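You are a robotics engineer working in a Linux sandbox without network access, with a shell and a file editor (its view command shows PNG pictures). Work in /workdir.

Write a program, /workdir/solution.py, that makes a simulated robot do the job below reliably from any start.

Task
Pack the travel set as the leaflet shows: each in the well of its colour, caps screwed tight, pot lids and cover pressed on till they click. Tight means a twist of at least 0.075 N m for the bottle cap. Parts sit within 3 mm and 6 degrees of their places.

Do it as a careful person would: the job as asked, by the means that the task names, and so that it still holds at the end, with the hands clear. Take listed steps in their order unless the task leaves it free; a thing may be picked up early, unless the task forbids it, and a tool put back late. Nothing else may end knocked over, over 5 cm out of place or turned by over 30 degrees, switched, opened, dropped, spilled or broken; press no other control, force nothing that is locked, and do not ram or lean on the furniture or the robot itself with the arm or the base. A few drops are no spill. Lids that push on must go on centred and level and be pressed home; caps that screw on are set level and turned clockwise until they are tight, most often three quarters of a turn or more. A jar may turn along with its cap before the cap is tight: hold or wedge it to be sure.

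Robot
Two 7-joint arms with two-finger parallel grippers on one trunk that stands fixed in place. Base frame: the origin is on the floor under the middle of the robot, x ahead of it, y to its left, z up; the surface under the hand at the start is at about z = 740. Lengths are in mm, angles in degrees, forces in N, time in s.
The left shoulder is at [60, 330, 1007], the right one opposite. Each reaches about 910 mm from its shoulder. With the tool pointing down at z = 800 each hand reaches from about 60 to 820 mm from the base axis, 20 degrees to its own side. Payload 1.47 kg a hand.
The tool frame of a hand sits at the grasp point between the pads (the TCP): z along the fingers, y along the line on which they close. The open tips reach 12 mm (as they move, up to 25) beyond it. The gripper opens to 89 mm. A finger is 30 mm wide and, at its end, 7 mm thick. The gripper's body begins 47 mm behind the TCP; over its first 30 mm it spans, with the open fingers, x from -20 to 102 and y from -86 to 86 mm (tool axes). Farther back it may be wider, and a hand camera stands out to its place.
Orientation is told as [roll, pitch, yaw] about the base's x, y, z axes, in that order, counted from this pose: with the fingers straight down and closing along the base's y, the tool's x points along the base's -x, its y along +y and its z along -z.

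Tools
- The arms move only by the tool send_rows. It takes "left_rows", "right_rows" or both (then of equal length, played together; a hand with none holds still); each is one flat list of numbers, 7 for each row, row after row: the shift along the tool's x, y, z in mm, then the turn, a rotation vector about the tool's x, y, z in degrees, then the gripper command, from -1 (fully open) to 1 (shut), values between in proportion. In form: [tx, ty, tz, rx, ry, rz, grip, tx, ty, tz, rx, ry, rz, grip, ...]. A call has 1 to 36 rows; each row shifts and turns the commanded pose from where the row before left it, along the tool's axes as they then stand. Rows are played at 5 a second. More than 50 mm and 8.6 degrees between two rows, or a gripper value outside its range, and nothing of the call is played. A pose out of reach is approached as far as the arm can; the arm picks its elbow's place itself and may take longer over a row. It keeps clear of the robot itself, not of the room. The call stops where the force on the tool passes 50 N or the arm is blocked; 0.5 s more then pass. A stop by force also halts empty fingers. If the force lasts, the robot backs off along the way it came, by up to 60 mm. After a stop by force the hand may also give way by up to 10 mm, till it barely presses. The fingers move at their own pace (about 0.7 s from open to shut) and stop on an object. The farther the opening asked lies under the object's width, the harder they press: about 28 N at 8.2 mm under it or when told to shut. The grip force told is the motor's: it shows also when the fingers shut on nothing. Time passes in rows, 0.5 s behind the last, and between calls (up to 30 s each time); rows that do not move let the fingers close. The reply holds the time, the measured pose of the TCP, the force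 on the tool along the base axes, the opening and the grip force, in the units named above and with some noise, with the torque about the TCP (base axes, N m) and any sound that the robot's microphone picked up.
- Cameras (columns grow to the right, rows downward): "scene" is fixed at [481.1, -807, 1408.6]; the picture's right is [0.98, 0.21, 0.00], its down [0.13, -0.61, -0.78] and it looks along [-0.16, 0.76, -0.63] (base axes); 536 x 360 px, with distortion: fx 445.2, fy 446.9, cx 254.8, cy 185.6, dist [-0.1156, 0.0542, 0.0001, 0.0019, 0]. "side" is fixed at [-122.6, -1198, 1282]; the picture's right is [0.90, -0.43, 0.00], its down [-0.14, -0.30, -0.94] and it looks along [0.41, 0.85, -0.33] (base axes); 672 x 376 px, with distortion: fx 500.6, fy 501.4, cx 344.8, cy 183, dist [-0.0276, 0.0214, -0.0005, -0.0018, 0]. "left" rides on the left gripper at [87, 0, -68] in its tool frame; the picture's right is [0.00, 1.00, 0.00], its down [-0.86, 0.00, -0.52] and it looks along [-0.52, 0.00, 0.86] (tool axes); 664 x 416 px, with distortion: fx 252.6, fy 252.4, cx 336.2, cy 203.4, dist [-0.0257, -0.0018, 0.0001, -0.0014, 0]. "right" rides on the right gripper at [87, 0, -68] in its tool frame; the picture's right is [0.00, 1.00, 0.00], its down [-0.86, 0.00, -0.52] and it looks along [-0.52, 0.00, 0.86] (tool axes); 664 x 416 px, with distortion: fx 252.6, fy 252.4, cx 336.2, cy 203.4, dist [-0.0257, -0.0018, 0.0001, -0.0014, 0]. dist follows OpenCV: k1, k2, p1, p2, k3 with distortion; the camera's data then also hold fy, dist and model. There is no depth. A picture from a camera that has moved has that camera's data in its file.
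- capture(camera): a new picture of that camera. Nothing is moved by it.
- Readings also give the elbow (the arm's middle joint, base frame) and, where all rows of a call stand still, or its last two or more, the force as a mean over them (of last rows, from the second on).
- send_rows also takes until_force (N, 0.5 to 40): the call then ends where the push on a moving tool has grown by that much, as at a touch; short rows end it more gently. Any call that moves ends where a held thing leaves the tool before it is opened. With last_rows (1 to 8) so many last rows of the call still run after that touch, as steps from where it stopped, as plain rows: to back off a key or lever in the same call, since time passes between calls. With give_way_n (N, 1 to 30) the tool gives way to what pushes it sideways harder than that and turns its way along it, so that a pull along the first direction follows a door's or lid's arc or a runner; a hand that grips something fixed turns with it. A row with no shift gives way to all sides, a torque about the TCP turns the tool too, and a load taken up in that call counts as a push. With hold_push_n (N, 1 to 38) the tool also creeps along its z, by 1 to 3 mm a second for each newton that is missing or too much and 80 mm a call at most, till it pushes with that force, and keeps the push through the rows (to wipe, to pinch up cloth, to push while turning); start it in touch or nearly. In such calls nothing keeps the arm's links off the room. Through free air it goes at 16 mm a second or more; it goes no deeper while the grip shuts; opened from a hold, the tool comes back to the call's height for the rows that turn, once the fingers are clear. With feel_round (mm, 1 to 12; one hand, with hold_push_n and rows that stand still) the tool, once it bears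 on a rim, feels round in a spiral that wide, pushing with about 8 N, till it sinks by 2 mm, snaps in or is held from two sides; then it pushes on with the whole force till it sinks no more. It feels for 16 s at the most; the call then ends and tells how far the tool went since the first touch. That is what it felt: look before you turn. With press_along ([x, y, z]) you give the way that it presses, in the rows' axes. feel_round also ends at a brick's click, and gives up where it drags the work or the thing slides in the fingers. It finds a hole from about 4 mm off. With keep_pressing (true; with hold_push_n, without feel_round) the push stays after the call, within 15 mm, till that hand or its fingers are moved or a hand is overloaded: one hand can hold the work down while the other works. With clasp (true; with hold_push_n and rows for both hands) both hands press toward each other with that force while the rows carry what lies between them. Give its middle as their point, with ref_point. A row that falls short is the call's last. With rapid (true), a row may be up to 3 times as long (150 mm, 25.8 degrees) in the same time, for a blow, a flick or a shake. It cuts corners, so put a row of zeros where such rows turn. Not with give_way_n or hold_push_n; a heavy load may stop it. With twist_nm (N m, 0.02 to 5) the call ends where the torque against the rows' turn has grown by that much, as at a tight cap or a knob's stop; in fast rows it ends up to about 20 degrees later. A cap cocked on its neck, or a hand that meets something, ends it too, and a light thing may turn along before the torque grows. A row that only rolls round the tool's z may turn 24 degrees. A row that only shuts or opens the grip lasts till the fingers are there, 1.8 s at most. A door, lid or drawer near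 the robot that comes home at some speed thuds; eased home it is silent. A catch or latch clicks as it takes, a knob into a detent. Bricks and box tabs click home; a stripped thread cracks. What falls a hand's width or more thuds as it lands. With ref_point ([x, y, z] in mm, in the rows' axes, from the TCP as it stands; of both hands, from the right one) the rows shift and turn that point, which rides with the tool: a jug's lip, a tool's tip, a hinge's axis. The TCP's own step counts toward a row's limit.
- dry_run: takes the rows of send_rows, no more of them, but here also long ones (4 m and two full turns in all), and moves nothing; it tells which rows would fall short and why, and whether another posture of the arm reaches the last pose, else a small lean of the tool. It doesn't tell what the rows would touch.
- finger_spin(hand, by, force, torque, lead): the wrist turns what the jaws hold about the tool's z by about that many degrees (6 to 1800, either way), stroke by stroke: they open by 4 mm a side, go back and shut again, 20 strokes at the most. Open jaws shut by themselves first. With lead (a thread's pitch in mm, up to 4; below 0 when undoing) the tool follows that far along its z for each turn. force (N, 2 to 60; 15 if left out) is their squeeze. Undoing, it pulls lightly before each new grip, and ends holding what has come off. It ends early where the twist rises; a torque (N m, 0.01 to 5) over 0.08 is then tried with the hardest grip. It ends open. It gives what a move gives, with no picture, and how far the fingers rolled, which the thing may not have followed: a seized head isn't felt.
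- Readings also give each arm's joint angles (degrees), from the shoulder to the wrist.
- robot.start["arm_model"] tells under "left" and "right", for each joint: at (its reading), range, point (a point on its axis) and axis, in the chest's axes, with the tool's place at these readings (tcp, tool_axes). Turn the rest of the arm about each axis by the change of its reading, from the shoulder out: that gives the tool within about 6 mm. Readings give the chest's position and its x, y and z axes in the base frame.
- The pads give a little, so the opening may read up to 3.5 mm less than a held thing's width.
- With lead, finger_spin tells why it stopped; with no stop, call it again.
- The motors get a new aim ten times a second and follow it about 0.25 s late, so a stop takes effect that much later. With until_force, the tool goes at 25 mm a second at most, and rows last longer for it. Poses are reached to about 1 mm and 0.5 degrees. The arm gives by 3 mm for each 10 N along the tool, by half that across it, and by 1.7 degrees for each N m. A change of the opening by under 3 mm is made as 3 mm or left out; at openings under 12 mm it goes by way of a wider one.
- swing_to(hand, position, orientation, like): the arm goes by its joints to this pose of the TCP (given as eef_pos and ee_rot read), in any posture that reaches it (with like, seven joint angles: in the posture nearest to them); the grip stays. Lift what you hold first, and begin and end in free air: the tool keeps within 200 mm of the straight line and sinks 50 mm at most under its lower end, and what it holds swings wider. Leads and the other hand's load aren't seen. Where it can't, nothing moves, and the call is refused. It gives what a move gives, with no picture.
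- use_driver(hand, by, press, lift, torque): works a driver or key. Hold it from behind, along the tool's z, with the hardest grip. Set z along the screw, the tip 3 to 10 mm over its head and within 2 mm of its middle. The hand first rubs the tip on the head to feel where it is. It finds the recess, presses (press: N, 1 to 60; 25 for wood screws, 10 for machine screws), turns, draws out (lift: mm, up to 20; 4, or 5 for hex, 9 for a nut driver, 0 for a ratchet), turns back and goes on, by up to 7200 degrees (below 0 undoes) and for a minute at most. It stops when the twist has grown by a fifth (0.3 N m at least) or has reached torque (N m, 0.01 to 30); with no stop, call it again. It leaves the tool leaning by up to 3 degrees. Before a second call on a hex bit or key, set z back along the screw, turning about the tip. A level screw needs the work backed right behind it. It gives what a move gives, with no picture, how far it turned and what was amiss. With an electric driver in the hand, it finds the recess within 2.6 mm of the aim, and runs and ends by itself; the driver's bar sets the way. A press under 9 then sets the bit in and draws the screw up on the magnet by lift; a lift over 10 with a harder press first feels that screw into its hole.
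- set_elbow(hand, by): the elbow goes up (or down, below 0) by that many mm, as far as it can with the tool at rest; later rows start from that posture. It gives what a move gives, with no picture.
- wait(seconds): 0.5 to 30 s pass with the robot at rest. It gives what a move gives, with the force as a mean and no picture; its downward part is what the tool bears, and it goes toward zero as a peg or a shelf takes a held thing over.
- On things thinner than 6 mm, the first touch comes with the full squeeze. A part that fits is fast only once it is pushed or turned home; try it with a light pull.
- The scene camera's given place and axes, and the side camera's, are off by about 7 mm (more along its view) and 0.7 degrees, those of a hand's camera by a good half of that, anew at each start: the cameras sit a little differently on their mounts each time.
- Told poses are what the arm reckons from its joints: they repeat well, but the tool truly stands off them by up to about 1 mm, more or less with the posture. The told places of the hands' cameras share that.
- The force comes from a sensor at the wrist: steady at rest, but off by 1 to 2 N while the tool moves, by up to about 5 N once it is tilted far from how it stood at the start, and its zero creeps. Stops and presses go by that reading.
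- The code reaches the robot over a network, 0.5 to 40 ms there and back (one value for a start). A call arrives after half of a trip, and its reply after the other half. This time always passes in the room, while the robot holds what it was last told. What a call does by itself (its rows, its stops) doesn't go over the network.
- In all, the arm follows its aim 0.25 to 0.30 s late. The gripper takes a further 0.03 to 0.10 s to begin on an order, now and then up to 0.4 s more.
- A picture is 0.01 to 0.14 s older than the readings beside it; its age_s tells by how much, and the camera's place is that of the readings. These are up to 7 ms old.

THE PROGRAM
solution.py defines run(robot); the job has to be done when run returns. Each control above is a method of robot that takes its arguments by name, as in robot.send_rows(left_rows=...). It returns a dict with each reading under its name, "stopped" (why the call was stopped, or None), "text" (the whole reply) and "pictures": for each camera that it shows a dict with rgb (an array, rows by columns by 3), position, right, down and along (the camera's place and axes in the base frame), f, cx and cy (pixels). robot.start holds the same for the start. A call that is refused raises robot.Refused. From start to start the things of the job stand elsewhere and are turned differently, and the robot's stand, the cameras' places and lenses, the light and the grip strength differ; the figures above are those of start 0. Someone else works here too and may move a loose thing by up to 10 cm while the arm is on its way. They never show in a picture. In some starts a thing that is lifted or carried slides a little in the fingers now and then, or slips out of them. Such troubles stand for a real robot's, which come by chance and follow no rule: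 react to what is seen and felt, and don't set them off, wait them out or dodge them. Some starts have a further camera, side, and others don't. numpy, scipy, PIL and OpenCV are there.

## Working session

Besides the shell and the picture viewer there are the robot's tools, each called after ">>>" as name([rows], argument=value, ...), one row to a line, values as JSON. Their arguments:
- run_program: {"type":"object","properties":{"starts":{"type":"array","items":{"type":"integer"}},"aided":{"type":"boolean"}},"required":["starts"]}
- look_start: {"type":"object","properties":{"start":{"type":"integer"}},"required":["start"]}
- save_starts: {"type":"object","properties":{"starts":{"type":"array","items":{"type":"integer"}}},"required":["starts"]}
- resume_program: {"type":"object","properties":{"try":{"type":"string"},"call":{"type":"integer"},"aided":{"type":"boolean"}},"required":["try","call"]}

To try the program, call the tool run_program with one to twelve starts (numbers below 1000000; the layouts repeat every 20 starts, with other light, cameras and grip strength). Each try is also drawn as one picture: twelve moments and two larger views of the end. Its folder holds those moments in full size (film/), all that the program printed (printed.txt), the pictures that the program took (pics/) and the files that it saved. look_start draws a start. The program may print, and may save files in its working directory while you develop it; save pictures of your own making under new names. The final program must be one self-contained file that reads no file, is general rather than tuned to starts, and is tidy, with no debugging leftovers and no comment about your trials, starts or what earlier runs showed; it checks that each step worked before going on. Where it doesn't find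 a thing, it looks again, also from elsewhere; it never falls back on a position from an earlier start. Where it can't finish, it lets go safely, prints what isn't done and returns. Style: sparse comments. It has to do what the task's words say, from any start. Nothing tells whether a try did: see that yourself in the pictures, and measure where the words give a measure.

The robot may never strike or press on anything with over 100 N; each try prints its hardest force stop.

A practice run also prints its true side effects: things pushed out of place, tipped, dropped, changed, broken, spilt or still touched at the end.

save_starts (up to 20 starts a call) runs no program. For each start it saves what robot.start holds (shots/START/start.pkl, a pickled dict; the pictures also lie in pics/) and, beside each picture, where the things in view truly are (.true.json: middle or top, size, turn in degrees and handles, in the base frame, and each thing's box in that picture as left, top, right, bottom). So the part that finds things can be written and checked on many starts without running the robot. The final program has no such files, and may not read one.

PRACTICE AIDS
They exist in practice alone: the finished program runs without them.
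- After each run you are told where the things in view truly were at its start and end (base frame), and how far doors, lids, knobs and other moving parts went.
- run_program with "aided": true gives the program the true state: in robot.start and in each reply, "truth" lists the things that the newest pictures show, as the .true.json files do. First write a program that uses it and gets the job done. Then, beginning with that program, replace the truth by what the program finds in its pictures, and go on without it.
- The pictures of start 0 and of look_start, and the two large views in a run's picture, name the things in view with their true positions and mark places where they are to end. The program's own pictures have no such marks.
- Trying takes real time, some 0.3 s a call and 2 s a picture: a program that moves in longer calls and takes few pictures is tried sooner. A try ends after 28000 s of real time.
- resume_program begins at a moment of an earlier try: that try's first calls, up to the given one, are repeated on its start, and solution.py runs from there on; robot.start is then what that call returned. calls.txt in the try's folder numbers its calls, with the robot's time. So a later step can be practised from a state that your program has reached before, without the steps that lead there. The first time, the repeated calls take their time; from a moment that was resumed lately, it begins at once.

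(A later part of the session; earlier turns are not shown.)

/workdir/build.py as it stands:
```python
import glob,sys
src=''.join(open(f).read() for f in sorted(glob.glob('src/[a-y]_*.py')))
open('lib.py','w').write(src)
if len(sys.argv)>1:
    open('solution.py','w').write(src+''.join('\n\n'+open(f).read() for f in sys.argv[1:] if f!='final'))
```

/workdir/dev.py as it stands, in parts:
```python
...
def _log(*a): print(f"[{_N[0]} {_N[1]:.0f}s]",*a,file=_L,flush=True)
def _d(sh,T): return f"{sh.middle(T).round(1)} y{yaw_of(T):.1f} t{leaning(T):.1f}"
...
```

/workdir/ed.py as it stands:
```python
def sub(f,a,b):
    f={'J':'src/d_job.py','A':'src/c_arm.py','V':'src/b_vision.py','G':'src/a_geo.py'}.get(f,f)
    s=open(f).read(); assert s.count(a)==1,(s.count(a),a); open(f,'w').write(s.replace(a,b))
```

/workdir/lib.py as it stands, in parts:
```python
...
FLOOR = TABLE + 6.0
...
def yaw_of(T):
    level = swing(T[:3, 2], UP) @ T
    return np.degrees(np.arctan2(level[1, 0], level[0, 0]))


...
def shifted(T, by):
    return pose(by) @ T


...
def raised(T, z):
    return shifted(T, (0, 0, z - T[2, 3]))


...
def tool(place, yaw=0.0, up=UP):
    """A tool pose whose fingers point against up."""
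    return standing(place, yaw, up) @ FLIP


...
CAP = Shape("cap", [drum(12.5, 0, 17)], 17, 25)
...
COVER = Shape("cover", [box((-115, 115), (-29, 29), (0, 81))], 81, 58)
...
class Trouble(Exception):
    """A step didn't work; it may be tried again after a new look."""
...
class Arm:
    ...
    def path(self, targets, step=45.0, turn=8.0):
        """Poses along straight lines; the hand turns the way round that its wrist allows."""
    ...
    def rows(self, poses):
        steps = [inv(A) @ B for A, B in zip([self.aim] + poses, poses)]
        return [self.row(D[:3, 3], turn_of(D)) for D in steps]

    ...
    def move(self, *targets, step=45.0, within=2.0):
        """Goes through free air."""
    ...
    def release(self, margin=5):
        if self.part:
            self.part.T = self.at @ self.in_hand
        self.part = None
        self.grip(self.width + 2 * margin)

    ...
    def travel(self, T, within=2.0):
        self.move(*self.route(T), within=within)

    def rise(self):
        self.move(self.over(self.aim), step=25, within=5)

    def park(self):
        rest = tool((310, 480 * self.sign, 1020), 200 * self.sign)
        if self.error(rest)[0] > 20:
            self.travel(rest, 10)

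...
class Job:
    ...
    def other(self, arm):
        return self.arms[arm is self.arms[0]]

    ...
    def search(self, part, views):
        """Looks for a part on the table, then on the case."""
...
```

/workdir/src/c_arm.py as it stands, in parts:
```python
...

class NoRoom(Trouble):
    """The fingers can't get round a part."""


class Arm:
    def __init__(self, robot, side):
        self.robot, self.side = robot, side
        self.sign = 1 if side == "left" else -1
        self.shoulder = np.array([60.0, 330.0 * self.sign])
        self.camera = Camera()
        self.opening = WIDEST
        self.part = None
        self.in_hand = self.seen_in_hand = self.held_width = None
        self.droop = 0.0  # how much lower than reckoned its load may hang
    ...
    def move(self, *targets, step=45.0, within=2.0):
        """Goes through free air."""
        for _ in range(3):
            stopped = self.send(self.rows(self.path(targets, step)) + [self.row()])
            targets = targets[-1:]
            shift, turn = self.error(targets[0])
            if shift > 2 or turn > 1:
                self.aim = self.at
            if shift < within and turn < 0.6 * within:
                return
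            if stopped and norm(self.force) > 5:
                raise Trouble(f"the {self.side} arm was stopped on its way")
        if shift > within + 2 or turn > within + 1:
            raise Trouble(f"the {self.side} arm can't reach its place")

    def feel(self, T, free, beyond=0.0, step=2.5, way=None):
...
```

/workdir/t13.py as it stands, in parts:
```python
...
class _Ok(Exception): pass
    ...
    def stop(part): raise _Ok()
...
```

```bash
cd /workdir && cat > dev_lane.py <<'E'
_put=Job.put_in; _done=[]
def _drop(self,part):
    rng=np.random.default_rng(int(abs(self.first_views[0].raw.sum()))%100000)
    if part.shape is CAP and not _done and part.well==rng.choice([-2,-2,0]):
        _done.append(1); arm=part.arm; arm.rise(); self.other(arm).park()
        back=self.case[:3,1]*np.sign(self.case[0,1])
        spot=self.case[:3,3]+back*43+self.case[:3,0]*rng.uniform(-70,70)
        hand=tool(spot+(0,0,110),180*arm.sign+yaw_of(self.case)%180-90)
        hand=shifted(hand,(spot-(hand@arm.in_hand)[:3,3])*[1,1,0])
        arm.travel(hand); arm.move(raised(hand,FLOOR+83+25-4))
        arm.release(); part.T=None
        raise Trouble('TEST: cap let go over the lane')
    return _put(self,part)
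Job.put_in=_drop
_mr=Job.make_room
def _m(self,part): _log('MAKE ROOM',part); _mr(self,part); _log('   room made; cover',None if self.cover.T is None else _d(COVER,self.cover.T))
Job.make_room=_m
E
python build.py dev.py dev_lane.py && echo built
```

```text
built
```

>>> run_program(starts=[125,120,122,123,126,128], aided=true)

```text
start 125: the program ran to its end; ended at 1363 s after 920 calls; force stops 0; side effects: none; picture: runs/058_start125/film.png
truly, at the start (base frame, mm): travel case middle [453.0, -115.0, 758.0], turned -90.0 degrees; travel bottle middle [358.0, -329.0, 774.0], turned 98.0 degrees; cream pot middle [342.0, 97.0, 757.0], turned -135.0 degrees; travel bottle middle [377.0, -179.0, 780.0], turned -139.0 degrees; cream pot middle [477.0, -367.0, 757.0], turned 154.0 degrees; travel bottle middle [373.0, -115.0, 780.0], turned -90.0 degrees; bottle cap middle [369.0, 19.0, 754.0], turned -35.0 degrees; pot lid middle [301.0, -155.0, 752.0], turned 151.0 degrees; bottle cap middle [284.0, -245.0, 754.0], turned -117.0 degrees; pot lid middle [310.0, -55.0, 752.0], turned -90.0 degrees; bottle cap middle [381.0, -43.0, 754.0], turned -61.0 degrees; case cover middle [565.0, -161.0, 775.0], turned -83.0 degrees; black work board middle [428.0, -115.0, 743.0], turned -90.0 degrees; travel leaflet middle [749.0, -176.0, 873.0], turned -86.0 degrees
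truly, at the end (base frame, mm): travel case middle [451.0, -114.0, 758.0], turned -91.0 degrees; travel bottle middle [454.0, -28.0, 786.0], turned 86.0 degrees; cream pot middle [452.0, -71.0, 769.0], turned 178.0 degrees; travel bottle middle [451.0, -114.0, 786.0], turned -94.0 degrees; cream pot middle [449.0, -156.0, 769.0], turned -117.0 degrees; travel bottle middle [449.0, -200.0, 786.0], turned -94.0 degrees; bottle cap middle [454.0, -28.0, 817.0], turned -36.0 degrees; pot lid middle [452.0, -71.0, 786.0], turned -150.0 degrees; bottle cap middle [451.0, -114.0, 817.0], turned -135.0 degrees; pot lid middle [449.0, -156.0, 786.0], turned -46.0 degrees; bottle cap middle [449.0, -200.0, 817.0], turned -11.0 degrees; case cover middle [451.0, -114.0, 792.0], turned 89.0 degrees; yellow t-shirt middle [382.0, -602.0, 763.0], its own corners (two of the hem, then the upper outer ends) [[293.0, -622.0, 742.0], [363.0, -681.0, 755.0], [438.0, -690.0, 751.0], [347.0, -501.0, 741.0]], the middle of its top edge [489.0, -635.0, 754.0], 24% lying open; folded white t-shirt middle [618.0, -614.0, 770.0], turned -89.0 degrees; folded teal t-shirt middle [625.0, -608.0, 750.0], turned -91.0 degrees
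TEST: cap let go over the lane
no hand can get there
the left arm can't reach its place
the left arm can't reach its place
the left arm can't reach its place
the left arm can't reach its place
the left arm can't reach its place
the left arm can't reach its place
The set is packed.

start 120: the program ran to its end; ended at 993 s after 675 calls; force stops 0; side effects: none; picture: runs/058_start120/film.png
truly, at the start (base frame, mm): travel case middle [409.0, -116.0, 758.0], turned -90.0 degrees; travel bottle middle [452.0, -349.0, 774.0], turned 74.0 degrees; cream pot middle [314.0, 3.0, 763.0], turned -113.0 degrees; travel bottle middle [330.0, -56.0, 780.0], turned -90.0 degrees; cream pot middle [316.0, -196.0, 763.0], turned -33.0 degrees; travel bottle middle [329.0, -116.0, 780.0], turned -90.0 degrees; bottle cap middle [344.0, 100.0, 748.0], turned -47.0 degrees; pot lid middle [246.0, 89.0, 746.0], turned 144.0 degrees; bottle cap middle [255.0, -347.0, 748.0], turned 33.0 degrees; pot lid middle [243.0, 8.0, 752.0], turned 105.0 degrees; bottle cap middle [266.0, -175.0, 754.0], turned -90.0 degrees; case cover middle [496.0, -117.0, 786.0], turned -90.0 degrees; travel leaflet middle [693.0, -18.0, 873.0], turned -92.0 degrees; black work board middle [384.0, -116.0, 743.0], turned -90.0 degrees
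truly, at the end (base frame, mm): travel case middle [409.0, -113.0, 758.0], turned -92.0 degrees; travel bottle middle [412.0, -27.0, 786.0], turned 86.0 degrees; cream pot middle [410.0, -70.0, 769.0], turned -145.0 degrees; travel bottle middle [409.0, -113.0, 786.0], turned -94.0 degrees; cream pot middle [408.0, -156.0, 769.0], turned -19.0 degrees; travel bottle middle [407.0, -199.0, 786.0], turned -94.0 degrees; bottle cap middle [412.0, -27.0, 817.0], turned -92.0 degrees; pot lid middle [410.0, -70.0, 786.0], turned 96.0 degrees; bottle cap middle [409.0, -113.0, 817.0], turned 122.0 degrees; pot lid middle [408.0, -156.0, 786.0], turned 73.0 degrees; bottle cap middle [407.0, -199.0, 817.0], turned -15.0 degrees; case cover middle [409.0, -113.0, 792.0], turned -92.0 degrees; yellow t-shirt middle [332.0, -602.0, 763.0], its own corners (two of the hem, then the upper outer ends) [[243.0, -622.0, 742.0], [313.0, -681.0, 755.0], [388.0, -690.0, 751.0], [297.0, -501.0, 741.0]], the middle of its top edge [439.0, -635.0, 754.0], 24% lying open; folded white t-shirt middle [568.0, -614.0, 770.0], turned -89.0 degrees; folded teal t-shirt middle [575.0, -608.0, 750.0], turned -91.0 degrees
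TEST: cap let go over the lane
no hand can get there
The set is packed.

start 122: the program ran to its end; ended at 1545 s after 1042 calls; force stops 0; side effects: none; picture: runs/058_start122/film.png
truly, at the start (base frame, mm): travel case middle [403.0, 35.0, 758.0], turned -90.0 degrees; travel bottle middle [279.0, -18.0, 780.0], turned -57.0 degrees; cream pot middle [234.0, 233.0, 757.0], turned 177.0 degrees; travel bottle middle [323.0, 95.0, 780.0], turned -90.0 degrees; cream pot middle [421.0, -199.0, 757.0], turned -25.0 degrees; travel bottle middle [323.0, 35.0, 780.0], turned -90.0 degrees; bottle cap middle [263.0, -157.0, 748.0], turned -79.0 degrees; pot lid middle [234.0, 82.0, 752.0], turned 159.0 degrees; bottle cap middle [260.0, -85.0, 754.0], turned -90.0 degrees; pot lid middle [459.0, 270.0, 746.0], turned 178.0 degrees; bottle cap middle [285.0, 247.0, 748.0], turned -67.0 degrees; case cover middle [497.0, 80.0, 775.0], turned 84.0 degrees; black work board middle [378.0, 35.0, 743.0], turned -90.0 degrees; travel leaflet middle [696.0, 13.0, 873.0], turned -88.0 degrees; yellow t-shirt middle [332.0, -452.0, 763.0], its own corners (two of the hem, then the upper outer ends) [[243.0, -472.0, 742.0], [313.0, -531.0, 755.0], [387.0, -540.0, 751.0], [297.0, -351.0, 741.0]], the middle of its top edge [439.0, -485.0, 754.0], 24% lying open
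truly, at the end (base frame, mm): travel case middle [403.0, 37.0, 758.0], turned -91.0 degrees; travel bottle middle [405.0, 123.0, 786.0], turned -93.0 degrees; cream pot middle [404.0, 81.0, 769.0], turned -170.0 degrees; travel bottle middle [403.0, 37.0, 786.0], turned -93.0 degrees; cream pot middle [402.0, -5.0, 769.0], turned -10.0 degrees; travel bottle middle [402.0, -49.0, 786.0], turned -93.0 degrees; bottle cap middle [405.0, 123.0, 817.0], turned -34.0 degrees; pot lid middle [404.0, 81.0, 787.0], turned 128.0 degrees; bottle cap middle [403.0, 37.0, 817.0], turned 35.0 degrees; pot lid middle [402.0, -5.0, 786.0], turned 102.0 degrees; bottle cap middle [402.0, -49.0, 817.0], turned 85.0 degrees; case cover middle [403.0, 37.0, 792.0], turned 89.0 degrees; yellow t-shirt middle [332.0, -452.0, 763.0], its own corners (two of the hem, then the upper outer ends) [[243.0, -472.0, 742.0], [313.0, -531.0, 755.0], [387.0, -540.0, 751.0], [297.0, -351.0, 741.0]], the middle of its top edge [439.0, -485.0, 754.0], 24% lying open; folded white t-shirt middle [568.0, -464.0, 770.0], turned -89.0 degrees; folded teal t-shirt middle [574.0, -458.0, 750.0], turned -91.0 degrees
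the blue bottle slid in the fingers
TEST: cap let go over the lane
no hand can get there
the blue cap slipped out of the fingers
the green cap slipped out of the fingers
the fingers missed the green cap
the green cap slipped out of the fingers
The set is packed.

start 123: the program ran to its end; ended at 1069 s after 728 calls; force stops 0; side effects: none; picture: runs/058_start123/film.png
truly, at the start (base frame, mm): travel case middle [455.0, -41.0, 758.0], turned -95.0 degrees; travel bottle middle [370.0, -93.0, 780.0], turned -95.0 degrees; cream pot middle [374.0, 213.0, 757.0], turned 3.0 degrees; travel bottle middle [383.0, -228.0, 774.0], turned 43.0 degrees; cream pot middle [379.0, -156.0, 763.0], turned -95.0 degrees; travel bottle middle [372.0, -6.0, 780.0], turned 9.0 degrees; bottle cap middle [425.0, 209.0, 748.0], turned 1.0 degrees; pot lid middle [498.0, 158.0, 746.0], turned -160.0 degrees; bottle cap middle [289.0, -103.0, 754.0], turned -152.0 degrees; pot lid middle [297.0, 111.0, 751.0], turned 92.0 degrees; bottle cap middle [281.0, -206.0, 748.0], turned -64.0 degrees; case cover middle [542.0, -49.0, 786.0], turned -95.0 degrees; black work board middle [430.0, -38.0, 743.0], turned -95.0 degrees; travel leaflet middle [760.0, -69.0, 873.0], turned -107.0 degrees; yellow t-shirt middle [382.0, -502.0, 763.0], its own corners (two of the hem, then the upper outer ends) [[293.0, -522.0, 742.0], [363.0, -581.0, 755.0], [437.0, -590.0, 751.0], [347.0, -401.0, 741.0]], the middle of its top edge [489.0, -535.0, 754.0], 24% lying open
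truly, at the end (base frame, mm): travel case middle [455.0, -38.0, 758.0], turned -97.0 degrees; travel bottle middle [466.0, 47.0, 786.0], turned -99.0 degrees; cream pot middle [460.0, 5.0, 769.0], turned -78.0 degrees; travel bottle middle [455.0, -38.0, 786.0], turned 81.0 degrees; cream pot middle [449.0, -81.0, 769.0], turned 19.0 degrees; travel bottle middle [445.0, -123.0, 786.0], turned 81.0 degrees; bottle cap middle [466.0, 47.0, 817.0], turned -82.0 degrees; pot lid middle [460.0, 5.0, 786.0], turned 117.0 degrees; bottle cap middle [455.0, -38.0, 817.0], turned -104.0 degrees; pot lid middle [449.0, -81.0, 786.0], turned -156.0 degrees; bottle cap middle [445.0, -123.0, 817.0], turned 23.0 degrees; case cover middle [455.0, -38.0, 792.0], turned -97.0 degrees; yellow t-shirt middle [382.0, -502.0, 763.0], its own corners (two of the hem, then the upper outer ends) [[293.0, -522.0, 742.0], [363.0, -581.0, 755.0], [437.0, -590.0, 751.0], [347.0, -401.0, 741.0]], the middle of its top edge [489.0, -535.0, 754.0], 24% lying open; folded white t-shirt middle [618.0, -514.0, 770.0], turned -89.0 degrees; folded teal t-shirt middle [624.0, -508.0, 750.0], turned -91.0 degrees
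TEST: cap let go over the lane
no hand can get there
the fingers met something at the purple lid
The set is packed.

start 126: the program ran to its end; ended at 1248 s after 846 calls; force stops 0; side effects: none; picture: runs/058_start126/film.png
truly, at the start (base frame, mm): travel case middle [403.0, -65.0, 758.0], turned -90.0 degrees; travel bottle middle [367.0, -258.0, 774.0], turned 112.0 degrees; cream pot middle [328.0, 70.0, 763.0], turned -117.0 degrees; travel bottle middle [309.0, -131.0, 780.0], turned 93.0 degrees; cream pot middle [431.0, -214.0, 763.0], turned 12.0 degrees; travel bottle middle [323.0, -65.0, 780.0], turned -90.0 degrees; bottle cap middle [296.0, 151.0, 748.0], turned -170.0 degrees; pot lid middle [237.0, -94.0, 752.0], turned 150.0 degrees; bottle cap middle [259.0, -197.0, 754.0], turned -111.0 degrees; pot lid middle [260.0, -5.0, 752.0], turned -90.0 degrees; bottle cap middle [249.0, 143.0, 748.0], turned -60.0 degrees; case cover middle [490.0, -65.0, 786.0], turned -90.0 degrees; black work board middle [378.0, -65.0, 743.0], turned -90.0 degrees; travel leaflet middle [640.0, -12.0, 873.0], turned -89.0 degrees; yellow t-shirt middle [332.0, -552.0, 763.0], its own corners (two of the hem, then the upper outer ends) [[243.0, -572.0, 742.0], [313.0, -631.0, 755.0], [388.0, -640.0, 751.0], [297.0, -451.0, 741.0]], the middle of its top edge [439.0, -585.0, 754.0], 24% lying open
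truly, at the end (base frame, mm): travel case middle [404.0, -67.0, 758.0], turned -88.0 degrees; travel bottle middle [401.0, 19.0, 786.0], turned 91.0 degrees; cream pot middle [402.0, -25.0, 769.0], turned -116.0 degrees; travel bottle middle [404.0, -67.0, 786.0], turned 90.0 degrees; cream pot middle [406.0, -111.0, 769.0], turned 162.0 degrees; travel bottle middle [408.0, -153.0, 786.0], turned -90.0 degrees; bottle cap middle [401.0, 19.0, 817.0], turned -6.0 degrees; pot lid middle [402.0, -25.0, 786.0], turned -179.0 degrees; bottle cap middle [404.0, -67.0, 817.0], turned 57.0 degrees; pot lid middle [406.0, -111.0, 786.0], turned -57.0 degrees; bottle cap middle [408.0, -153.0, 817.0], turned -100.0 degrees; case cover middle [404.0, -67.0, 792.0], turned -88.0 degrees; yellow t-shirt middle [332.0, -552.0, 763.0], its own corners (two of the hem, then the upper outer ends) [[243.0, -572.0, 742.0], [313.0, -631.0, 755.0], [388.0, -640.0, 751.0], [297.0, -451.0, 741.0]], the middle of its top edge [439.0, -585.0, 754.0], 24% lying open; folded white t-shirt middle [568.0, -564.0, 770.0], turned -89.0 degrees; folded teal t-shirt middle [574.0, -558.0, 750.0], turned -91.0 degrees
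the pink cap slid in the fingers
the pink cap slipped out of the fingers
TEST: cap let go over the lane
no hand can get there
The set is packed.

start 128: the program ran to its end; ended at 1009 s after 687 calls; force stops 0; side effects: none; picture: runs/058_start128/film.png
truly, at the start (base frame, mm): travel case middle [453.0, -65.0, 758.0], turned -90.0 degrees; travel bottle middle [496.0, -286.0, 774.0], turned 93.0 degrees; cream pot middle [355.0, 12.0, 763.0], turned -76.0 degrees; travel bottle middle [341.0, -112.0, 780.0], turned 81.0 degrees; cream pot middle [343.0, -202.0, 763.0], turned 111.0 degrees; travel bottle middle [400.0, -279.0, 774.0], turned 34.0 degrees; bottle cap middle [289.0, -283.0, 748.0], turned -179.0 degrees; pot lid middle [313.0, 146.0, 746.0], turned -21.0 degrees; bottle cap middle [294.0, -187.0, 754.0], turned 93.0 degrees; pot lid middle [302.0, -16.0, 752.0], turned 87.0 degrees; bottle cap middle [444.0, 142.0, 748.0], turned -112.0 degrees; case cover middle [562.0, -33.0, 775.0], turned 91.0 degrees; black work board middle [428.0, -65.0, 743.0], turned -90.0 degrees; travel leaflet middle [767.0, -61.0, 873.0], turned -84.0 degrees; yellow t-shirt middle [382.0, -552.0, 763.0], its own corners (two of the hem, then the upper outer ends) [[293.0, -572.0, 742.0], [363.0, -631.0, 755.0], [438.0, -640.0, 751.0], [347.0, -451.0, 741.0]], the middle of its top edge [489.0, -585.0, 754.0], 24% lying open
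truly, at the end (base frame, mm): travel case middle [455.0, -64.0, 758.0], turned -92.0 degrees; travel bottle middle [458.0, 22.0, 786.0], turned 86.0 degrees; cream pot middle [456.0, -21.0, 769.0], turned -122.0 degrees; travel bottle middle [455.0, -64.0, 786.0], turned 86.0 degrees; cream pot middle [453.0, -107.0, 769.0], turned 166.0 degrees; travel bottle middle [452.0, -149.0, 786.0], turned 86.0 degrees; bottle cap middle [458.0, 22.0, 817.0], turned 24.0 degrees; pot lid middle [456.0, -21.0, 786.0], turned -84.0 degrees; bottle cap middle [455.0, -64.0, 817.0], turned 171.0 degrees; pot lid middle [453.0, -107.0, 786.0], turned 131.0 degrees; bottle cap middle [452.0, -149.0, 817.0], turned -174.0 degrees; case cover middle [455.0, -64.0, 792.0], turned 88.0 degrees; yellow t-shirt middle [382.0, -552.0, 763.0], its own corners (two of the hem, then the upper outer ends) [[293.0, -572.0, 742.0], [363.0, -631.0, 755.0], [438.0, -640.0, 751.0], [347.0, -451.0, 741.0]], the middle of its top edge [489.0, -585.0, 754.0], 24% lying open; folded white t-shirt middle [618.0, -564.0, 770.0], turned -89.0 degrees; folded teal t-shirt middle [624.0, -558.0, 750.0], turned -91.0 degrees
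TEST: cap let go over the lane
the pink cap isn't where it was
The set is packed.
```

```bash
cd /workdir && for s in 125 120 122 123 126; do echo "== $s"; grep -E "MAKE ROOM|room made|take cover|found cover" runs/058_start$s/log.txt | awk '{k=$0; sub(/^[^]]*]/,"",k); split(k,a,/[][]/); key=a[1] int(a[2]/8); if(key!=last) print; last=key}' | cut -c1-150 | head -9; done; echo; grep -n -B3 -m2 "can't reach" runs/058_start125/log.txt | cut -c1-170; echo; grep -B6 -A1 "met something" runs/058_start123/log.txt | cut -c1-170
```

```text
== 125
[46 56s]    found cover stage 0 [ 557.9 -168.4  787.5] y-82.8 t0.1 true [565.0, -161.0, 775.0] t90
[154 210s]    found cover stage 0 [ 564.3 -159.4  774. ] y97.4 t90.0 true [565.0, -161.0, 775.0] t90
[200 273s] MAKE ROOM pink cap
[216 301s]    found cover stage 0 [ 564.7 -160.5  773.9] y97.3 t90.1 true [565.0, -161.0, 775.0] t90
[227 319s]    take cover right w80.8 yaw -83 pitch 0 j7 -74.5 [-59.9   0.   25. ]
[238 341s]    take cover left w58.1 yaw 180 pitch 0 j7 -17.5 [ 0.3  0.  37.6]
[267 389s]    found cover stage 0 [493.7 176.2 779.1] y-90.1 t0.1 true [494.0, 176.0, 780.0] t0
[267 389s]    room made; cover [493.7 176.2 779.1] y-90.1 t0.1
[765 1141s]    found cover stage 0 [493.8 176.3 778.9] y-90.1 t0.1 true [494.0, 176.0, 780.0] t0
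== 120
[46 54s]    found cover stage 0 [ 496.5 -117.3  785.3] y-90.5 t0.3 true [496.0, -117.0, 786.0] t0
[258 379s] MAKE ROOM blue cap
[274 409s]    found cover stage 0 [ 496.9 -117.1  784.9] y-90.6 t0.1 true [496.0, -117.0, 786.0] t0
[283 422s]    take cover right w58.4 yaw -91 pitch -0 j7 -69.8 [-0.1 -0.  28.5]
[308 459s]    found cover stage 0 [ 374.6 -351.7  778.9] y-179.9 t0.0 true [374.0, -352.0, 780.0] t0
[308 459s]    room made; cover [ 374.6 -351.7  778.9] y-179.9 t0.0
[625 915s]    found cover stage 0 [ 374.1 -351.7  778.9] y-179.8 t0.0 true [374.0, -352.0, 780.0] t0
[634 930s]    take cover right w58.0 yaw 180 pitch -0 j7 -4.7 [ 0.1  0.  27.4]
== 122
[46 55s]    found cover stage 0 [496.5  81.3 773.6] y83.6 t89.7 true [497.0, 80.0, 775.0] t90
[328 463s] MAKE ROOM blue cap
[344 494s]    found cover stage 0 [496.4  81.2 773.2] y83.9 t89.9 true [497.0, 81.0, 775.0] t90
[353 511s]    take cover left w80.8 yaw -96 pitch 0 j7 104.7 [-59.9   0.   25.5]
[364 532s]    take cover right w58.4 yaw -180 pitch 0 j7 -19.6 [ 1.4  0.  35.8]
[391 574s]    found cover stage 0 [ 373.9 -291.8  779.1] y-179.2 t0.1 true [374.0, -291.0, 780.0] t0
[391 574s]    room made; cover [ 373.9 -291.8  779.1] y-179.2 t0.1
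[445 648s]    found cover stage 0 [ 373.8 -291.6  780.3] y-179.1 t0.2 true [374.0, -291.0, 780.0] t0
[1002 1484s]    take cover right w58.0 yaw -179 pitch 0 j7 6.2 [-0.2  0.  26.7]
== 123
[46 55s]    found cover stage 0 [541.8 -49.  784.9] y-95.3 t0.2 true [542.0, -49.0, 786.0] t0
[256 362s] MAKE ROOM blue cap
[272 388s]    found cover stage 0 [542.  -49.1 785.6] y-95.3 t0.1 true [542.0, -49.0, 786.0] t0
[281 401s]    take cover right w58.0 yaw -96 pitch -0 j7 -49.4 [ 0.4 -0.  26.7]
[310 441s]    found cover stage 0 [352.3 -10.4 785.5] y-94.8 t0.1 true [352.0, -10.0, 786.0] t0
[310 441s]    room made; cover [352.3 -10.4 785.5] y-94.8 t0.1
[625 924s]    found cover stage 0 [352.7  -9.5 785.4] y-94.8 t0.1 true [353.0, -10.0, 786.0] t0
[625 924s] MAKE ROOM purple lid
[625 924s]    room made; cover [352.7  -9.5 785.4] y-94.8 t0.1
== 126
[46 54s]    found cover stage 0 [490.3 -65.8 784.8] y-90.0 t0.6 true [490.0, -65.0, 786.0] t0
[404 583s] MAKE ROOM blue cap
[420 614s]    found cover stage 0 [490.3 -66.3 784.9] y-90.1 t0.2 true [491.0, -66.0, 786.0] t0
[429 627s]    take cover right w57.9 yaw -90 pitch 0 j7 -28.0 [-0.2 -0.  27.2]
[453 662s]    found cover stage 0 [ 374.9 -316.8  779.4] y179.8 t0.1 true [375.0, -317.0, 780.0] t0
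[453 662s]    room made; cover [ 374.9 -316.8  779.4] y179.8 t0.1
[788 1152s]    found cover stage 0 [ 374.8 -316.8  778.9] y179.6 t0.1 true [375.0, -317.0, 780.0] t0
[797 1168s]    take cover right w57.9 yaw 180 pitch 0 j7 -26.0 [ 0.1  0.  28. ]

342-[775 1155s]    fit learn_hold  cover 1 [493.3 176.4 778.9] y-90.2 t0.1 d [-0.1  0.3  0. ] [ 0. -0.  0.] s0.61 n28
343-[778 1158s]    TRUE held cover off [ 0.5  0.2 -1.2] tilt 0 est 0
344-[778 1158s]    HOLD cover slid 0.3 s0.91>0.97
345:[781 1162s] TROUBLE the left arm can't reach its place
346:[784 1164s] TROUBLE the left arm can't reach its place

[581 863s]    fit learn_hold purple lid 1 [298.  112.9 751.8] y-178.2 t0.2 d [-0.4  0.   0. ] [-0.  0. -0.] s0.66 n45
[589 878s]    feel set_aside left [ 525.5 -167.2  778.7] left 5.6 off [ 2.7 -0. ] [-0.4  0.   0.1]
[592 881s]    TRUE new pot lid [530.0, -167.0, 752.0] tilt 0
[592 881s]    fit set_aside purple lid 1 [ 529.3 -166.8  752. ] y175.1 t0.0 d [-0.4  0.7  0. ] [-0.  0. -0.] s1.00 n53
[596 889s]    fit recheck purple lid 1 [ 530.  -167.5  752. ] y175.1 t0.0 d [ 0.7 -0.6  0. ] [-0.  0. -0.] s0.95 n54
[601 897s]    feel pick right [ 529.9 -167.5  780.5] left 7.8 off [-0.1  0. ] [-0.1 -0.7  0.4]
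[601 897s] TROUBLE the fingers met something at the purple lid
[610 910s]    TRUE new pot lid [519.0, -139.0, 752.0] tilt 0
```

```bash
cd /workdir && sed -n '766,790p' runs/058_start125/calls_full.txt | cut -c1-230 | sed 's/ M\[[^]]*\]//; s/ f[0-9.]* / /' | grep -v capture; sed -n '346,372p' runs/058_start125/log.txt | cut -c1-140 | grep -v "fit \|TRUE"; echo; sed -n '590,602p' runs/058_start123/calls_full.txt | sed 's/ M\[[^]]*\]//; s/ j\[[^]]*\]//' | cut -c1-190; grep -A3 "601 897s" runs/058_start123/log.txt | tail -3 | cut -c1-140; grep -B8 "581 863s" runs/058_start123/log.txt | cut -c1-150 | head -9
```

```text
766 dry_run left choose<approach<pick every row is in reach
767 send_rows left move<travel<approach [493.7, 176.4, 858.4] [0.1, 0.0, 89.8] F[0.5, -0.4, 0.8] w88.9 j[134.8, -16.9, -113.4, 127.2, -21.0, 48.0, -55.2]  
769 send_rows left feel<w<pick [493.7, 176.1, 855.3] [0.1, 0.0, 89.8] F[0.5, -0.5, 0.7] w72.1 j[135.2, -17.4, -113.8, 127.3, -21.7, 47.7, -54.8]  
770 send_rows left feel<w<pick [494.0, 176.1, 851.3] [0.1, 0.0, 89.8] F[0.6, -0.5, 0.6] w72.1 j[135.9, -18.1, -114.5, 127.5, -22.5, 47.2, -54.2]  
771 send_rows left feel<w<pick [494.1, 176.0, 847.9] [0.1, 0.0, 89.8] F[0.5, -0.4, 0.7] w72.1 j[136.4, -18.6, -115.1, 127.6, -23.3, 46.9, -53.7]  
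772 send_rows left feel<w<pick [493.9, 176.2, 844.8] [0.1, 0.0, 89.8] F[0.6, -0.2, 0.5] w72.1 j[136.8, -19.1, -115.5, 127.7, -23.9, 46.5, -53.2]  
773 send_rows left feel<w<pick [493.5, 176.2, 806.4] [0.2, 0.0, 89.8] F[0.7, -0.4, 0.5] w72.1 j[142.0, -24.6, -121.7, 128.6, -31.6, 42.5, -47.9]  
774 send_rows left grip<take<w [493.6, 176.3, 806.7] [0.1, 0.0, 89.8] F[0.5, 0.2, 0.6] w58.1 j[141.9, -24.6, -121.6, 128.6, -31.5, 42.5, -48.0]  
776 send_rows left move<pick<fetch [493.5, 175.8, 827.0] [0.1, 0.0, 89.8] F[0.5, -0.4, -0.1] w58.1 j[139.8, -21.4, -119.0, 128.3, -27.0, 44.4, -51.0]  
777 send_rows left move<rise<put_in [493.3, 176.5, 935.6] [0.2, 0.0, 89.8] F[0.6, -0.4, -0.1] w58.1 j[117.8, -1.4, -97.9, 122.1, -1.6, 57.9, -69.5]  
779 send_rows left move<travel<see_case [453.7, -104.8, 935.2] [0.0, 0.0, 88.3] F[0.1, -0.4, -0.1] w58.1 j[175.4, -63.9, -89.6, 86.1, -64.0, 92.0, -9.6]  
780 send_rows left move<travel<see_case [453.9, -104.3, 936.4] [0.0, 0.1, 88.8] F[0.5, -0.4, 0.1] w58.1 j[175.3, -63.7, -89.7, 86.0, -63.8, 91.9, -9.3]  
781 send_rows left move<travel<see_case [455.0, -105.1, 936.2] [0.0, 0.1, 88.8] F[0.6, -0.5, 0.0] w58.1 j[175.5, -63.8, -89.8, 85.7, -63.9, 91.9, -9.4]  
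782 send_rows left move<rise<let_go [456.9, -103.5, 948.8] [0.0, 0.6, 89.3] F[0.6, -0.3, 0.4] w58.1 j[175.2, -63.0, -89.0, 84.9, -63.1, 92.5, -9.6]  
783 send_rows left move<rise<let_go [457.3, -102.9, 954.6] [0.0, 0.6, 89.3] F[0.6, -0.5, -0.1] w58.1 j[175.3, -62.5, -88.8, 84.4, -62.7, 93.1, -9.9]  
784 send_rows left move<rise<let_go [457.3, -102.8, 959.8] [0.0, 0.6, 89.3] F[0.4, -0.4, 0.1] w58.1 j[175.4, -61.0, -89.7, 83.9, -61.0, 92.6, -10.5]  
785 send_rows left move<rise<let_go [459.1, -101.5, 967.8] [-0.3, 0.9, 89.8] F[0.7, -0.4, 0.1] w58.1 j[175.2, -60.4, -89.3, 83.4, -60.7, 92.9, -10.4]  
786 send_rows left move<rise<let_go [459.2, -101.2, 973.2] [-0.4, 0.9, 89.7] F[0.8, -0.4, 0.0] w58.1 j[175.4, -60.0, -89.1, 82.8, -60.4, 93.4, -10.7]  
787 send_rows left move<rise<let_go [460.0, -100.6, 978.2] [-0.4, 0.9, 89.8] F[0.5, -0.3, 0.0] w58.1 j[175.5, -59.6, -88.9, 82.3, -60.1, 93.9, -11.0]  
788 send_rows left move<rise<let_go [460.6, -99.6, 983.7] [-0.4, 1.0, 89.8] F[0.6, -0.3, 0.1] w58.1 j[175.5, -58.3, -89.7, 81.7, -58.8, 93.6, -11.6]  
789 send_rows left move<rise<let_go [460.8, -99.7, 989.3] [-0.4, 0.9, 90.3] F[0.4, -0.2, -0.2] w58.1 j[175.8, -57.8, -89.6, 80.9, -58.4, 94.2, -11.4]  
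790 send_rows left move<rise<let_go [462.3, -98.4, 995.0] [-0.4, 1.6, 90.3] F[0.5, -0.2, -0.1] w58.1 j[175.1, -57.6, -88.9, 81.1, -58.2, 94.0, -11.7]  
[784 1164s] TROUBLE the left arm can't reach its place
[787 1166s] TROUBLE the left arm can't reach its place
[790 1169s] TROUBLE the left arm can't reach its place
[793 1171s] TROUBLE the left arm can't reach its place
[796 1173s] TROUBLE the left arm can't reach its place
[810 1206s]    feel set_aside left [ 339.  -112.7  824.8] left 10.9 off [-1.2 -0.4] [ 0.5 -0.5  0.7]
[829 1230s]    found cover stage 0 [ 338.4 -113.3  785.2] y-89.9 t0.1 true [339.0, -113.0, 786.0] t0
[855 1264s]    found cover stage 0 [ 338.2 -112.8  785.2] y-90.1 t0.0 true [339.0, -113.0, 786.0] t0
[855 1264s] PACK cover
[871 1291s]    found cover stage 0 [ 338.3 -113.4  785.4] y-89.9 t0.1 true [339.0, -113.0, 786.0] t0
[879 1302s]    feel pick right [ 338.5 -113.8  812. ] left -0.1 off [-0.4  0.2] [ 0.3  0.1 -0.1]
[880 1304s]    take cover right w58.1 yaw -90 pitch -0 j7 -47.4 [ 0.4  0.  26.7]
[884 1307s]    HOLD cover slid 1.9 s1.00>0.86
[886 1309s]    HOLD cover slid 0.4 s1.00>1.00

590 send_rows left grip<release<set_aside [525.5, -167.2, 778.6] [-0.2, 25.2, 175.0] F[-0.3, 0.2, 0.1] w46.8 f0.0  
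591 send_rows left move<rise<set_aside [525.7, -167.3, 873.6] [-0.1, 25.3, 175.0] F[-0.5, 0.0, -0.1] w46.8 f0.1  
592 capture left _lk<set_aside<fetch 
593 send_rows left move<travel<park [310.3, 480.4, 1019.9] [0.0, -0.3, -159.9] F[-0.1, -0.4, 0.0] w46.8 f0.1  
594 dry_run right choose<approach<pick every row is in reach
595 send_rows right move<travel<approach [527.6, -167.0, 868.9] [-0.5, -0.2, -170.1] F[0.3, -0.5, -0.7] w88.8 f0.1  
596 capture right _lk<approach<pick 
597 send_rows right feel<w<pick [527.9, -166.9, 795.5] [-0.6, -0.2, -169.6] F[0.0, -0.4, -0.2] w49.6 f0.1  
598 send_rows right feel<w<pick [530.0, -167.2, 792.0] [-0.6, -0.1, -169.6] F[-0.3, -0.5, -0.3] w49.6 f0.1  
599 send_rows right feel<w<pick [530.0, -167.1, 788.8] [-0.6, -0.1, -169.6] F[0.0, -0.4, -0.2] w49.6 f0.1  
600 send_rows right feel<w<pick [530.1, -167.1, 785.8] [-0.6, -0.1, -169.6] F[-0.1, -0.2, -0.1] w49.6 f0.1  
601 send_rows right feel<w<pick [529.9, -167.5, 780.5] [-0.6, -0.1, -169.6] F[-0.1, -0.7, 0.4] w49.6 f0.0 stopped in row 5 (right hand): the force on the tool changed by as much as was asked
602 send_rows left grip<let_go<complete [310.6, 480.3, 1020.1] [-0.1, -0.2, -159.9] F[-0.1, -0.2, -0.1] w56.8 f0.0  
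[610 910s]    TRUE new pot lid [519.0, -139.0, 752.0] tilt 0
[625 924s]    fit measure_case  case 6 [454.7 -37.2 758. ] y-97.1 t0.0 d [ 0.2 -0.1 -0. ] [-0. -0.  0.] s0.83 n855
[625 924s]    fit measure_case  case 6 [454.7 -37.3 758. ] y-97.1 t0.0 d [ 0.2 -0.1 -0. ] [-0. -0.  0.] s0.83 n855
[560 833s]    feel touch_top left [460.6   3.  818.4] left 1.5 off [ 0.8 -0.2] [-0.1 -0.3  0.8]
[566 840s]     ['heard: snap'] ['press', 'pack', '_p']
[571 845s]    fit measure_case  case 1 [454.5 -37.2 758. ] y-97.1 t0.0 d [-0.6  1.4  0. ] [ 0.  -0.   0.1] s0.91 n343
[571 845s]    fit measure_case  case 1 [454.5 -37.2 758. ] y-97.1 t0.0 d [-0.6  1.4  0. ] [ 0.  -0.   0.1] s0.91 n343
[571 845s] PACK purple lid
[574 850s]    fit recheck purple lid 1 [297.8 112.2 752.2] y1.6 t23.0 d [-0.1  1.4  0. ] [0. 0. 0.] s0.94 n50
[579 861s]    feel pick left [294.  112.7 772.9] left -0.4 off [-0.1 -0.6] [-0.4 -0.1  0. ]
[580 863s]    take purple lid left w36.9 yaw -178 pitch 25 j7 119.8 [-5.1 -0.  21.4]
[581 863s]    TRUE held purple lid off [-0.8 -0.   0.7] tilt 13 est 0
```

```bash
cd /workdir && python - <<'E'
def rep(f,a,b):
    s=open(f).read(); assert s.count(a)==1,(f,a,s.count(a)); open(f,'w').write(s.replace(a,b))
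A='src/c_arm.py'
rep(A,'''        """Goes through free air."""
        for _ in range(3):
''','''        """Goes through free air. Where the arm falls short, a higher elbow takes the shoulder off its stop."""
        for attempt in range(3):
''')
rep(A,'''                raise Trouble(f"the {self.side} arm was stopped on its way")
        if shift > within + 2''','''                raise Trouble(f"the {self.side} arm was stopped on its way")
            if attempt == 1 and shift > within + 2:
                self.read(self.robot.set_elbow(hand=self.side, by=60))
        if shift > within + 2''')
E
cat > dev_elbow.py <<'E'
def run(robot):
    print(robot.start['arm_model']['left'] and [j['range'] for j in robot.start['arm_model']['left']['joints']] if 'joints' in robot.start.get('arm_model',{}).get('left',{}) else str(robot.start.get('arm_model'))[:300])
    a=Arm(robot,'left'); a.opening=0
    rd=a.read
    def read(r): rd(r); print(r['left_eef_pos'],r['left_joint angles'],r['left_elbow'],r['stopped'])
    a.read=read
    T=tool((451,-114,935),89)
    a.move(T); print('there')
    a.move(raised(T,1030),step=25,within=5); print('up')
    a.move(raised(T,900)); print('down')
    a.move(tool((310,480,1020),200),within=10); print('parked')
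E
python build.py dev_elbow.py; sed -n 779,780p runs/058_start125/calls.txt
```

```text
779 1160.3 s send_rows
780 1161.1 s send_rows
```

>>> resume_program(try="058_start125", call=779)

```text
start 125: the program crashed; ended at 1164 s after 4 calls; force stops 0; side effects: ts cover is still touched; picture: runs/059_start125/film.png
truly, at the start (base frame, mm): travel case middle [453.0, -115.0, 758.0], turned -90.0 degrees; travel bottle middle [358.0, -329.0, 774.0], turned 98.0 degrees; cream pot middle [342.0, 97.0, 757.0], turned -135.0 degrees; travel bottle middle [377.0, -179.0, 780.0], turned -139.0 degrees; cream pot middle [477.0, -367.0, 757.0], turned 154.0 degrees; travel bottle middle [373.0, -115.0, 780.0], turned -90.0 degrees; bottle cap middle [369.0, 19.0, 754.0], turned -35.0 degrees; pot lid middle [301.0, -155.0, 752.0], turned 151.0 degrees; bottle cap middle [284.0, -245.0, 754.0], turned -117.0 degrees; pot lid middle [310.0, -55.0, 752.0], turned -90.0 degrees; bottle cap middle [381.0, -43.0, 754.0], turned -61.0 degrees; case cover middle [565.0, -161.0, 775.0], turned -83.0 degrees; black work board middle [428.0, -115.0, 743.0], turned -90.0 degrees; travel leaflet middle [749.0, -176.0, 873.0], turned -86.0 degrees
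truly, at the end (base frame, mm): travel case middle [453.0, -113.0, 758.0], turned -92.0 degrees; travel bottle middle [455.0, -27.0, 786.0], turned 86.0 degrees; cream pot middle [454.0, -71.0, 769.0], turned 178.0 degrees; travel bottle middle [453.0, -113.0, 786.0], turned -94.0 degrees; cream pot middle [451.0, -156.0, 769.0], turned -117.0 degrees; travel bottle middle [451.0, -199.0, 786.0], turned -94.0 degrees; bottle cap middle [455.0, -27.0, 817.0], turned -36.0 degrees; pot lid middle [454.0, -71.0, 786.0], turned -150.0 degrees; bottle cap middle [453.0, -113.0, 817.0], turned -135.0 degrees; pot lid middle [451.0, -156.0, 786.0], turned -46.0 degrees; bottle cap middle [451.0, -199.0, 817.0], turned -11.0 degrees; case cover middle [456.0, -106.0, 899.0], turned 89.0 degrees; black work board middle [429.0, -115.0, 743.0], turned -90.0 degrees; yellow t-shirt middle [382.0, -602.0, 763.0], its own corners (two of the hem, then the upper outer ends) [[293.0, -622.0, 742.0], [363.0, -681.0, 755.0], [438.0, -690.0, 751.0], [347.0, -501.0, 741.0]], the middle of its top edge [489.0, -635.0, 754.0], 24% lying open; travel leaflet middle [749.0, -176.0, 873.0], turned -86.0 degrees; folded white t-shirt middle [618.0, -614.0, 770.0], turned -89.0 degrees
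{'left': {'at': [28.86, 0.93, 5.0, 111.14, -0.09, 67.97, -146.08], 'range': [[-175.0, 175.0], [-116.0, 118.0], [-175.0, 175.0], [-3.0, 181.0], [-175.0, 175.0], [-95.0, 178.0], [-175.0, 175.0]], 'point': [[60.0, 330.0, 0.0], [60.0, 330.0, 0.0], [64.2, 327.7, 293.0], [107.7, 298.5, 292.1], [395.5, 105
[454.0, -104.1, 936.2] [175.3, -63.8, -89.7, 86.0, -63.8, 91.9, -9.3] [326.1, 298.9, 1137.0] None
[455.0, -105.0, 936.7] [175.6, -63.7, -89.8, 85.6, -63.8, 92.0, -9.5] [326.0, 297.9, 1137.0] None
[455.2, -104.9, 937.2] [175.6, -61.5, -91.9, 85.8, -61.5, 90.2, -10.2] [322.1, 298.1, 1145.1] None
[455.8, -105.4, 936.9] [175.7, -61.0, -92.6, 85.6, -60.9, 89.7, -10.0] [321.1, 297.2, 1146.8] None
Traceback (most recent call last):
  File "solution.py", line 1854, in run
    a.move(T); print('there')
    ~~~~~~^^^
  File "solution.py", line 944, in move
    raise Trouble(f"the {self.side} arm can't reach its place")
<run_path>.Trouble: the left arm can't reach its place
```

```bash
cd /workdir && cp bak/src_055/c_arm.py src/c_arm.py && python - <<'E'
s=open('src/c_arm.py').read()
s=s.replace('''class Arm:
''','''class NoRoom(Trouble):
    """The fingers can't get round a part."""


class Arm:
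''');open('src/c_arm.py','w').write(s)
import re,glob,numpy as np
for f in sorted(glob.glob('runs/052_*/calls_full.txt')+glob.glob('runs/058_*/calls_full.txt')):
    J={'left':[],'right':[]}; P={'left':[],'right':[]}; K={'left':[],'right':[]}
    for l in open(f):
        m=re.search(r' j(\[[^]]*\])',l)
        if m:
            w=l.split(); j=eval(m.group(1)); J[w[2]].append(j)
            if 'grip<take' in l: P[w[2]].append(j[0])
            if 'park' in l: K[w[2]].append(j)
    print(f[5:17],*[f"{s[0]} j1 {np.min(J[s],0)[0]:.0f}..{np.max(J[s],0)[0]:.0f} j3 {np.min(J[s],0)[2]:.0f}..{np.max(J[s],0)[2]:.0f} picks {min(P[s]):.0f}..{max(P[s]):.0f} park {np.min(K[s],0)[0]:.0f}..{np.max(K[s],0)[0]:.0f} |" for s in J])
    if '058_start125' in f: print(np.array(K['left']).round()[[0,3,-3,-1]],np.array(K['right']).round()[[0,-1]])
E
awk '$3=="left" && /j\[/ && $1>700 && $1<768' runs/058_start125/calls_full.txt | sed 's/ F\[[^]]*\] M\[[^]]*\] w[0-9.]* f[0-9.]*//' | cut -c1-170 | tail -7
```

```text
052_start100 l j1 -43..47 j3 -11..85 picks -19..24 park -43..-17 | r j1 -8..84 j3 -52..33 picks 21..57 park -8..22 |
052_start101 l j1 -33..42 j3 -10..62 picks 1..42 park -33..-18 | r j1 -36..72 j3 -38..67 picks 3..64 park -36..23 |
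052_start102 l j1 -19..42 j3 -18..73 picks 10..34 park -19..-7 | r j1 -21..55 j3 -22..65 picks 10..55 park -21..-2 |
052_start103 l j1 -44..34 j3 -17..79 picks 3..16 park -34..-8 | r j1 -46..55 j3 -38..69 picks -2..54 park -46..24 |
052_start104 l j1 -137..27 j3 0..145 picks -76..11 park -137..-32 | r j1 -149..54 j3 -29..155 picks -108..35 park -149..9 |
052_start105 l j1 -95..38 j3 14..133 picks -75..-46 park -71..-49 | r j1 -17..76 j3 -38..46 picks 8..63 park -17..23 |
052_start106 l j1 -31..56 j3 -15..60 picks -2..41 park -31..-11 | r j1 -4..55 j3 -38..34 picks 36..50 park -4..24 |
052_start107 l j1 -1..85 j3 -43..62 picks 17..82 park -1..27 | r j1 -125..34 j3 -16..134 picks -70..-43 park -125..-10 |
052_start108 l j1 -129..33 j3 11..140 picks -92..-45 park -129..-64 | r j1 -19..58 j3 -37..62 picks 12..38 park -19..21 |
052_start109 l j1 -49..54 j3 -24..87 picks 5..30 park -49..-7 | r j1 -27..147 j3 -109..76 picks -1..139 park -27..36 |
058_start120 l j1 -87..46 j3 -12..130 picks -47..3 park -47..-15 | r j1 -20..60 j3 -43..27 picks -6..56 park -20..23 |
058_start122 l j1 -152..68 j3 -34..159 picks -102..68 park -152..15 | r j1 -52..172 j3 -115..111 picks -52..159 park -37..58 |
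058_start123 l j1 -48..45 j3 -36..86 picks -24..20 park -45..20 | r j1 -133..54 j3 -38..156 picks -31..49 park -133..24 |
058_start125 l j1 -32..176 j3 -133..46 picks 2..175 park -32..65 | r j1 -44..96 j3 -113..83 picks -44..68 park -17..22 |
[[-16. -38. -12. 141.  -7.  77.  -4.]
 [ 19. -49. -36. 139. -26.  85.  17.]
 [ -4. -40. -20. 140. -13.  78.   3.]
 [ 48. -69. -46. 136. -43. 101.  37.]] [[ 22. -50. -37. 139. -28.  86.  18.]
 [ 15. -47. -33. 140. -24.  83.  14.]]
058_start126 l j1 -45..162 j3 -127..109 picks -6..162 park -44..24 | r j1 -141..75 j3 -38..155 picks -112..48 park -66..23 |
058_start128 l j1 -153..35 j3 8..153 picks -109..-45 park -153..-68 | r j1 -19..53 j3 -37..70 picks 15..39 park -19..21 |
752 send_rows left move<travel<look_from [493.7, 187.0, 993.2] [-0.2, -0.2, -90.2] j[-1.4, -3.5, 19.1, 116.3, 1.5, 67.1, 106.8]  
755 send_rows left move<travel<look_from [535.2, 175.4, 990.0] [0.1, -8.1, 179.7] j[-2.0, 12.0, 21.1, 98.0, -1.7, 78.5, 19.1]  
758 send_rows left move<travel<look_from [342.9, 176.6, 931.7] [0.3, 47.8, -179.7] j[42.2, -52.3, -4.1, 176.7, -67.8, 33.4, 90.8]  
761 send_rows left move<travel<look_from [494.1, 163.5, 993.5] [0.1, 0.1, 89.7] j[93.8, -5.7, -70.6, 114.5, -5.8, 67.5, -64.8]  
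764 send_rows left move<travel<look_from [448.3, 159.0, 988.3] [0.0, -9.8, 19.8] j[94.4, -29.8, -57.7, 128.3, -36.3, 67.6, -106.9]  
767 send_rows left move<travel<approach [493.7, 176.4, 858.4] [0.1, 0.0, 89.8] j[134.8, -16.9, -113.4, 127.2, -21.0, 48.0, -55.2]  
```

```bash
cd /workdir && cat > dev_elbow.py <<'E'
def run(robot):
    a=Arm(robot,'left'); a.opening=0
    def dry(n,T): print(n,robot.dry_run(left_rows=np.ravel(a.rows(a.path(T,150,30))).tolist())['text'][:260])
    dry('up',[raised(a.at,1030)]); dry('same',[a.at]); dry('case',[tool((451,-114,935),89)])
    dry('front',[a.at,tool((339,-113,935),90),tool((339,-113,814),90)])
    dry('left',[a.at,tool((339,-13,935),90),tool((339,-13,814),90)])
    a.move(a.at,step=25,within=5); print('rise ok')
E
python build.py dev_elbow.py
```

```text
(no output)
```

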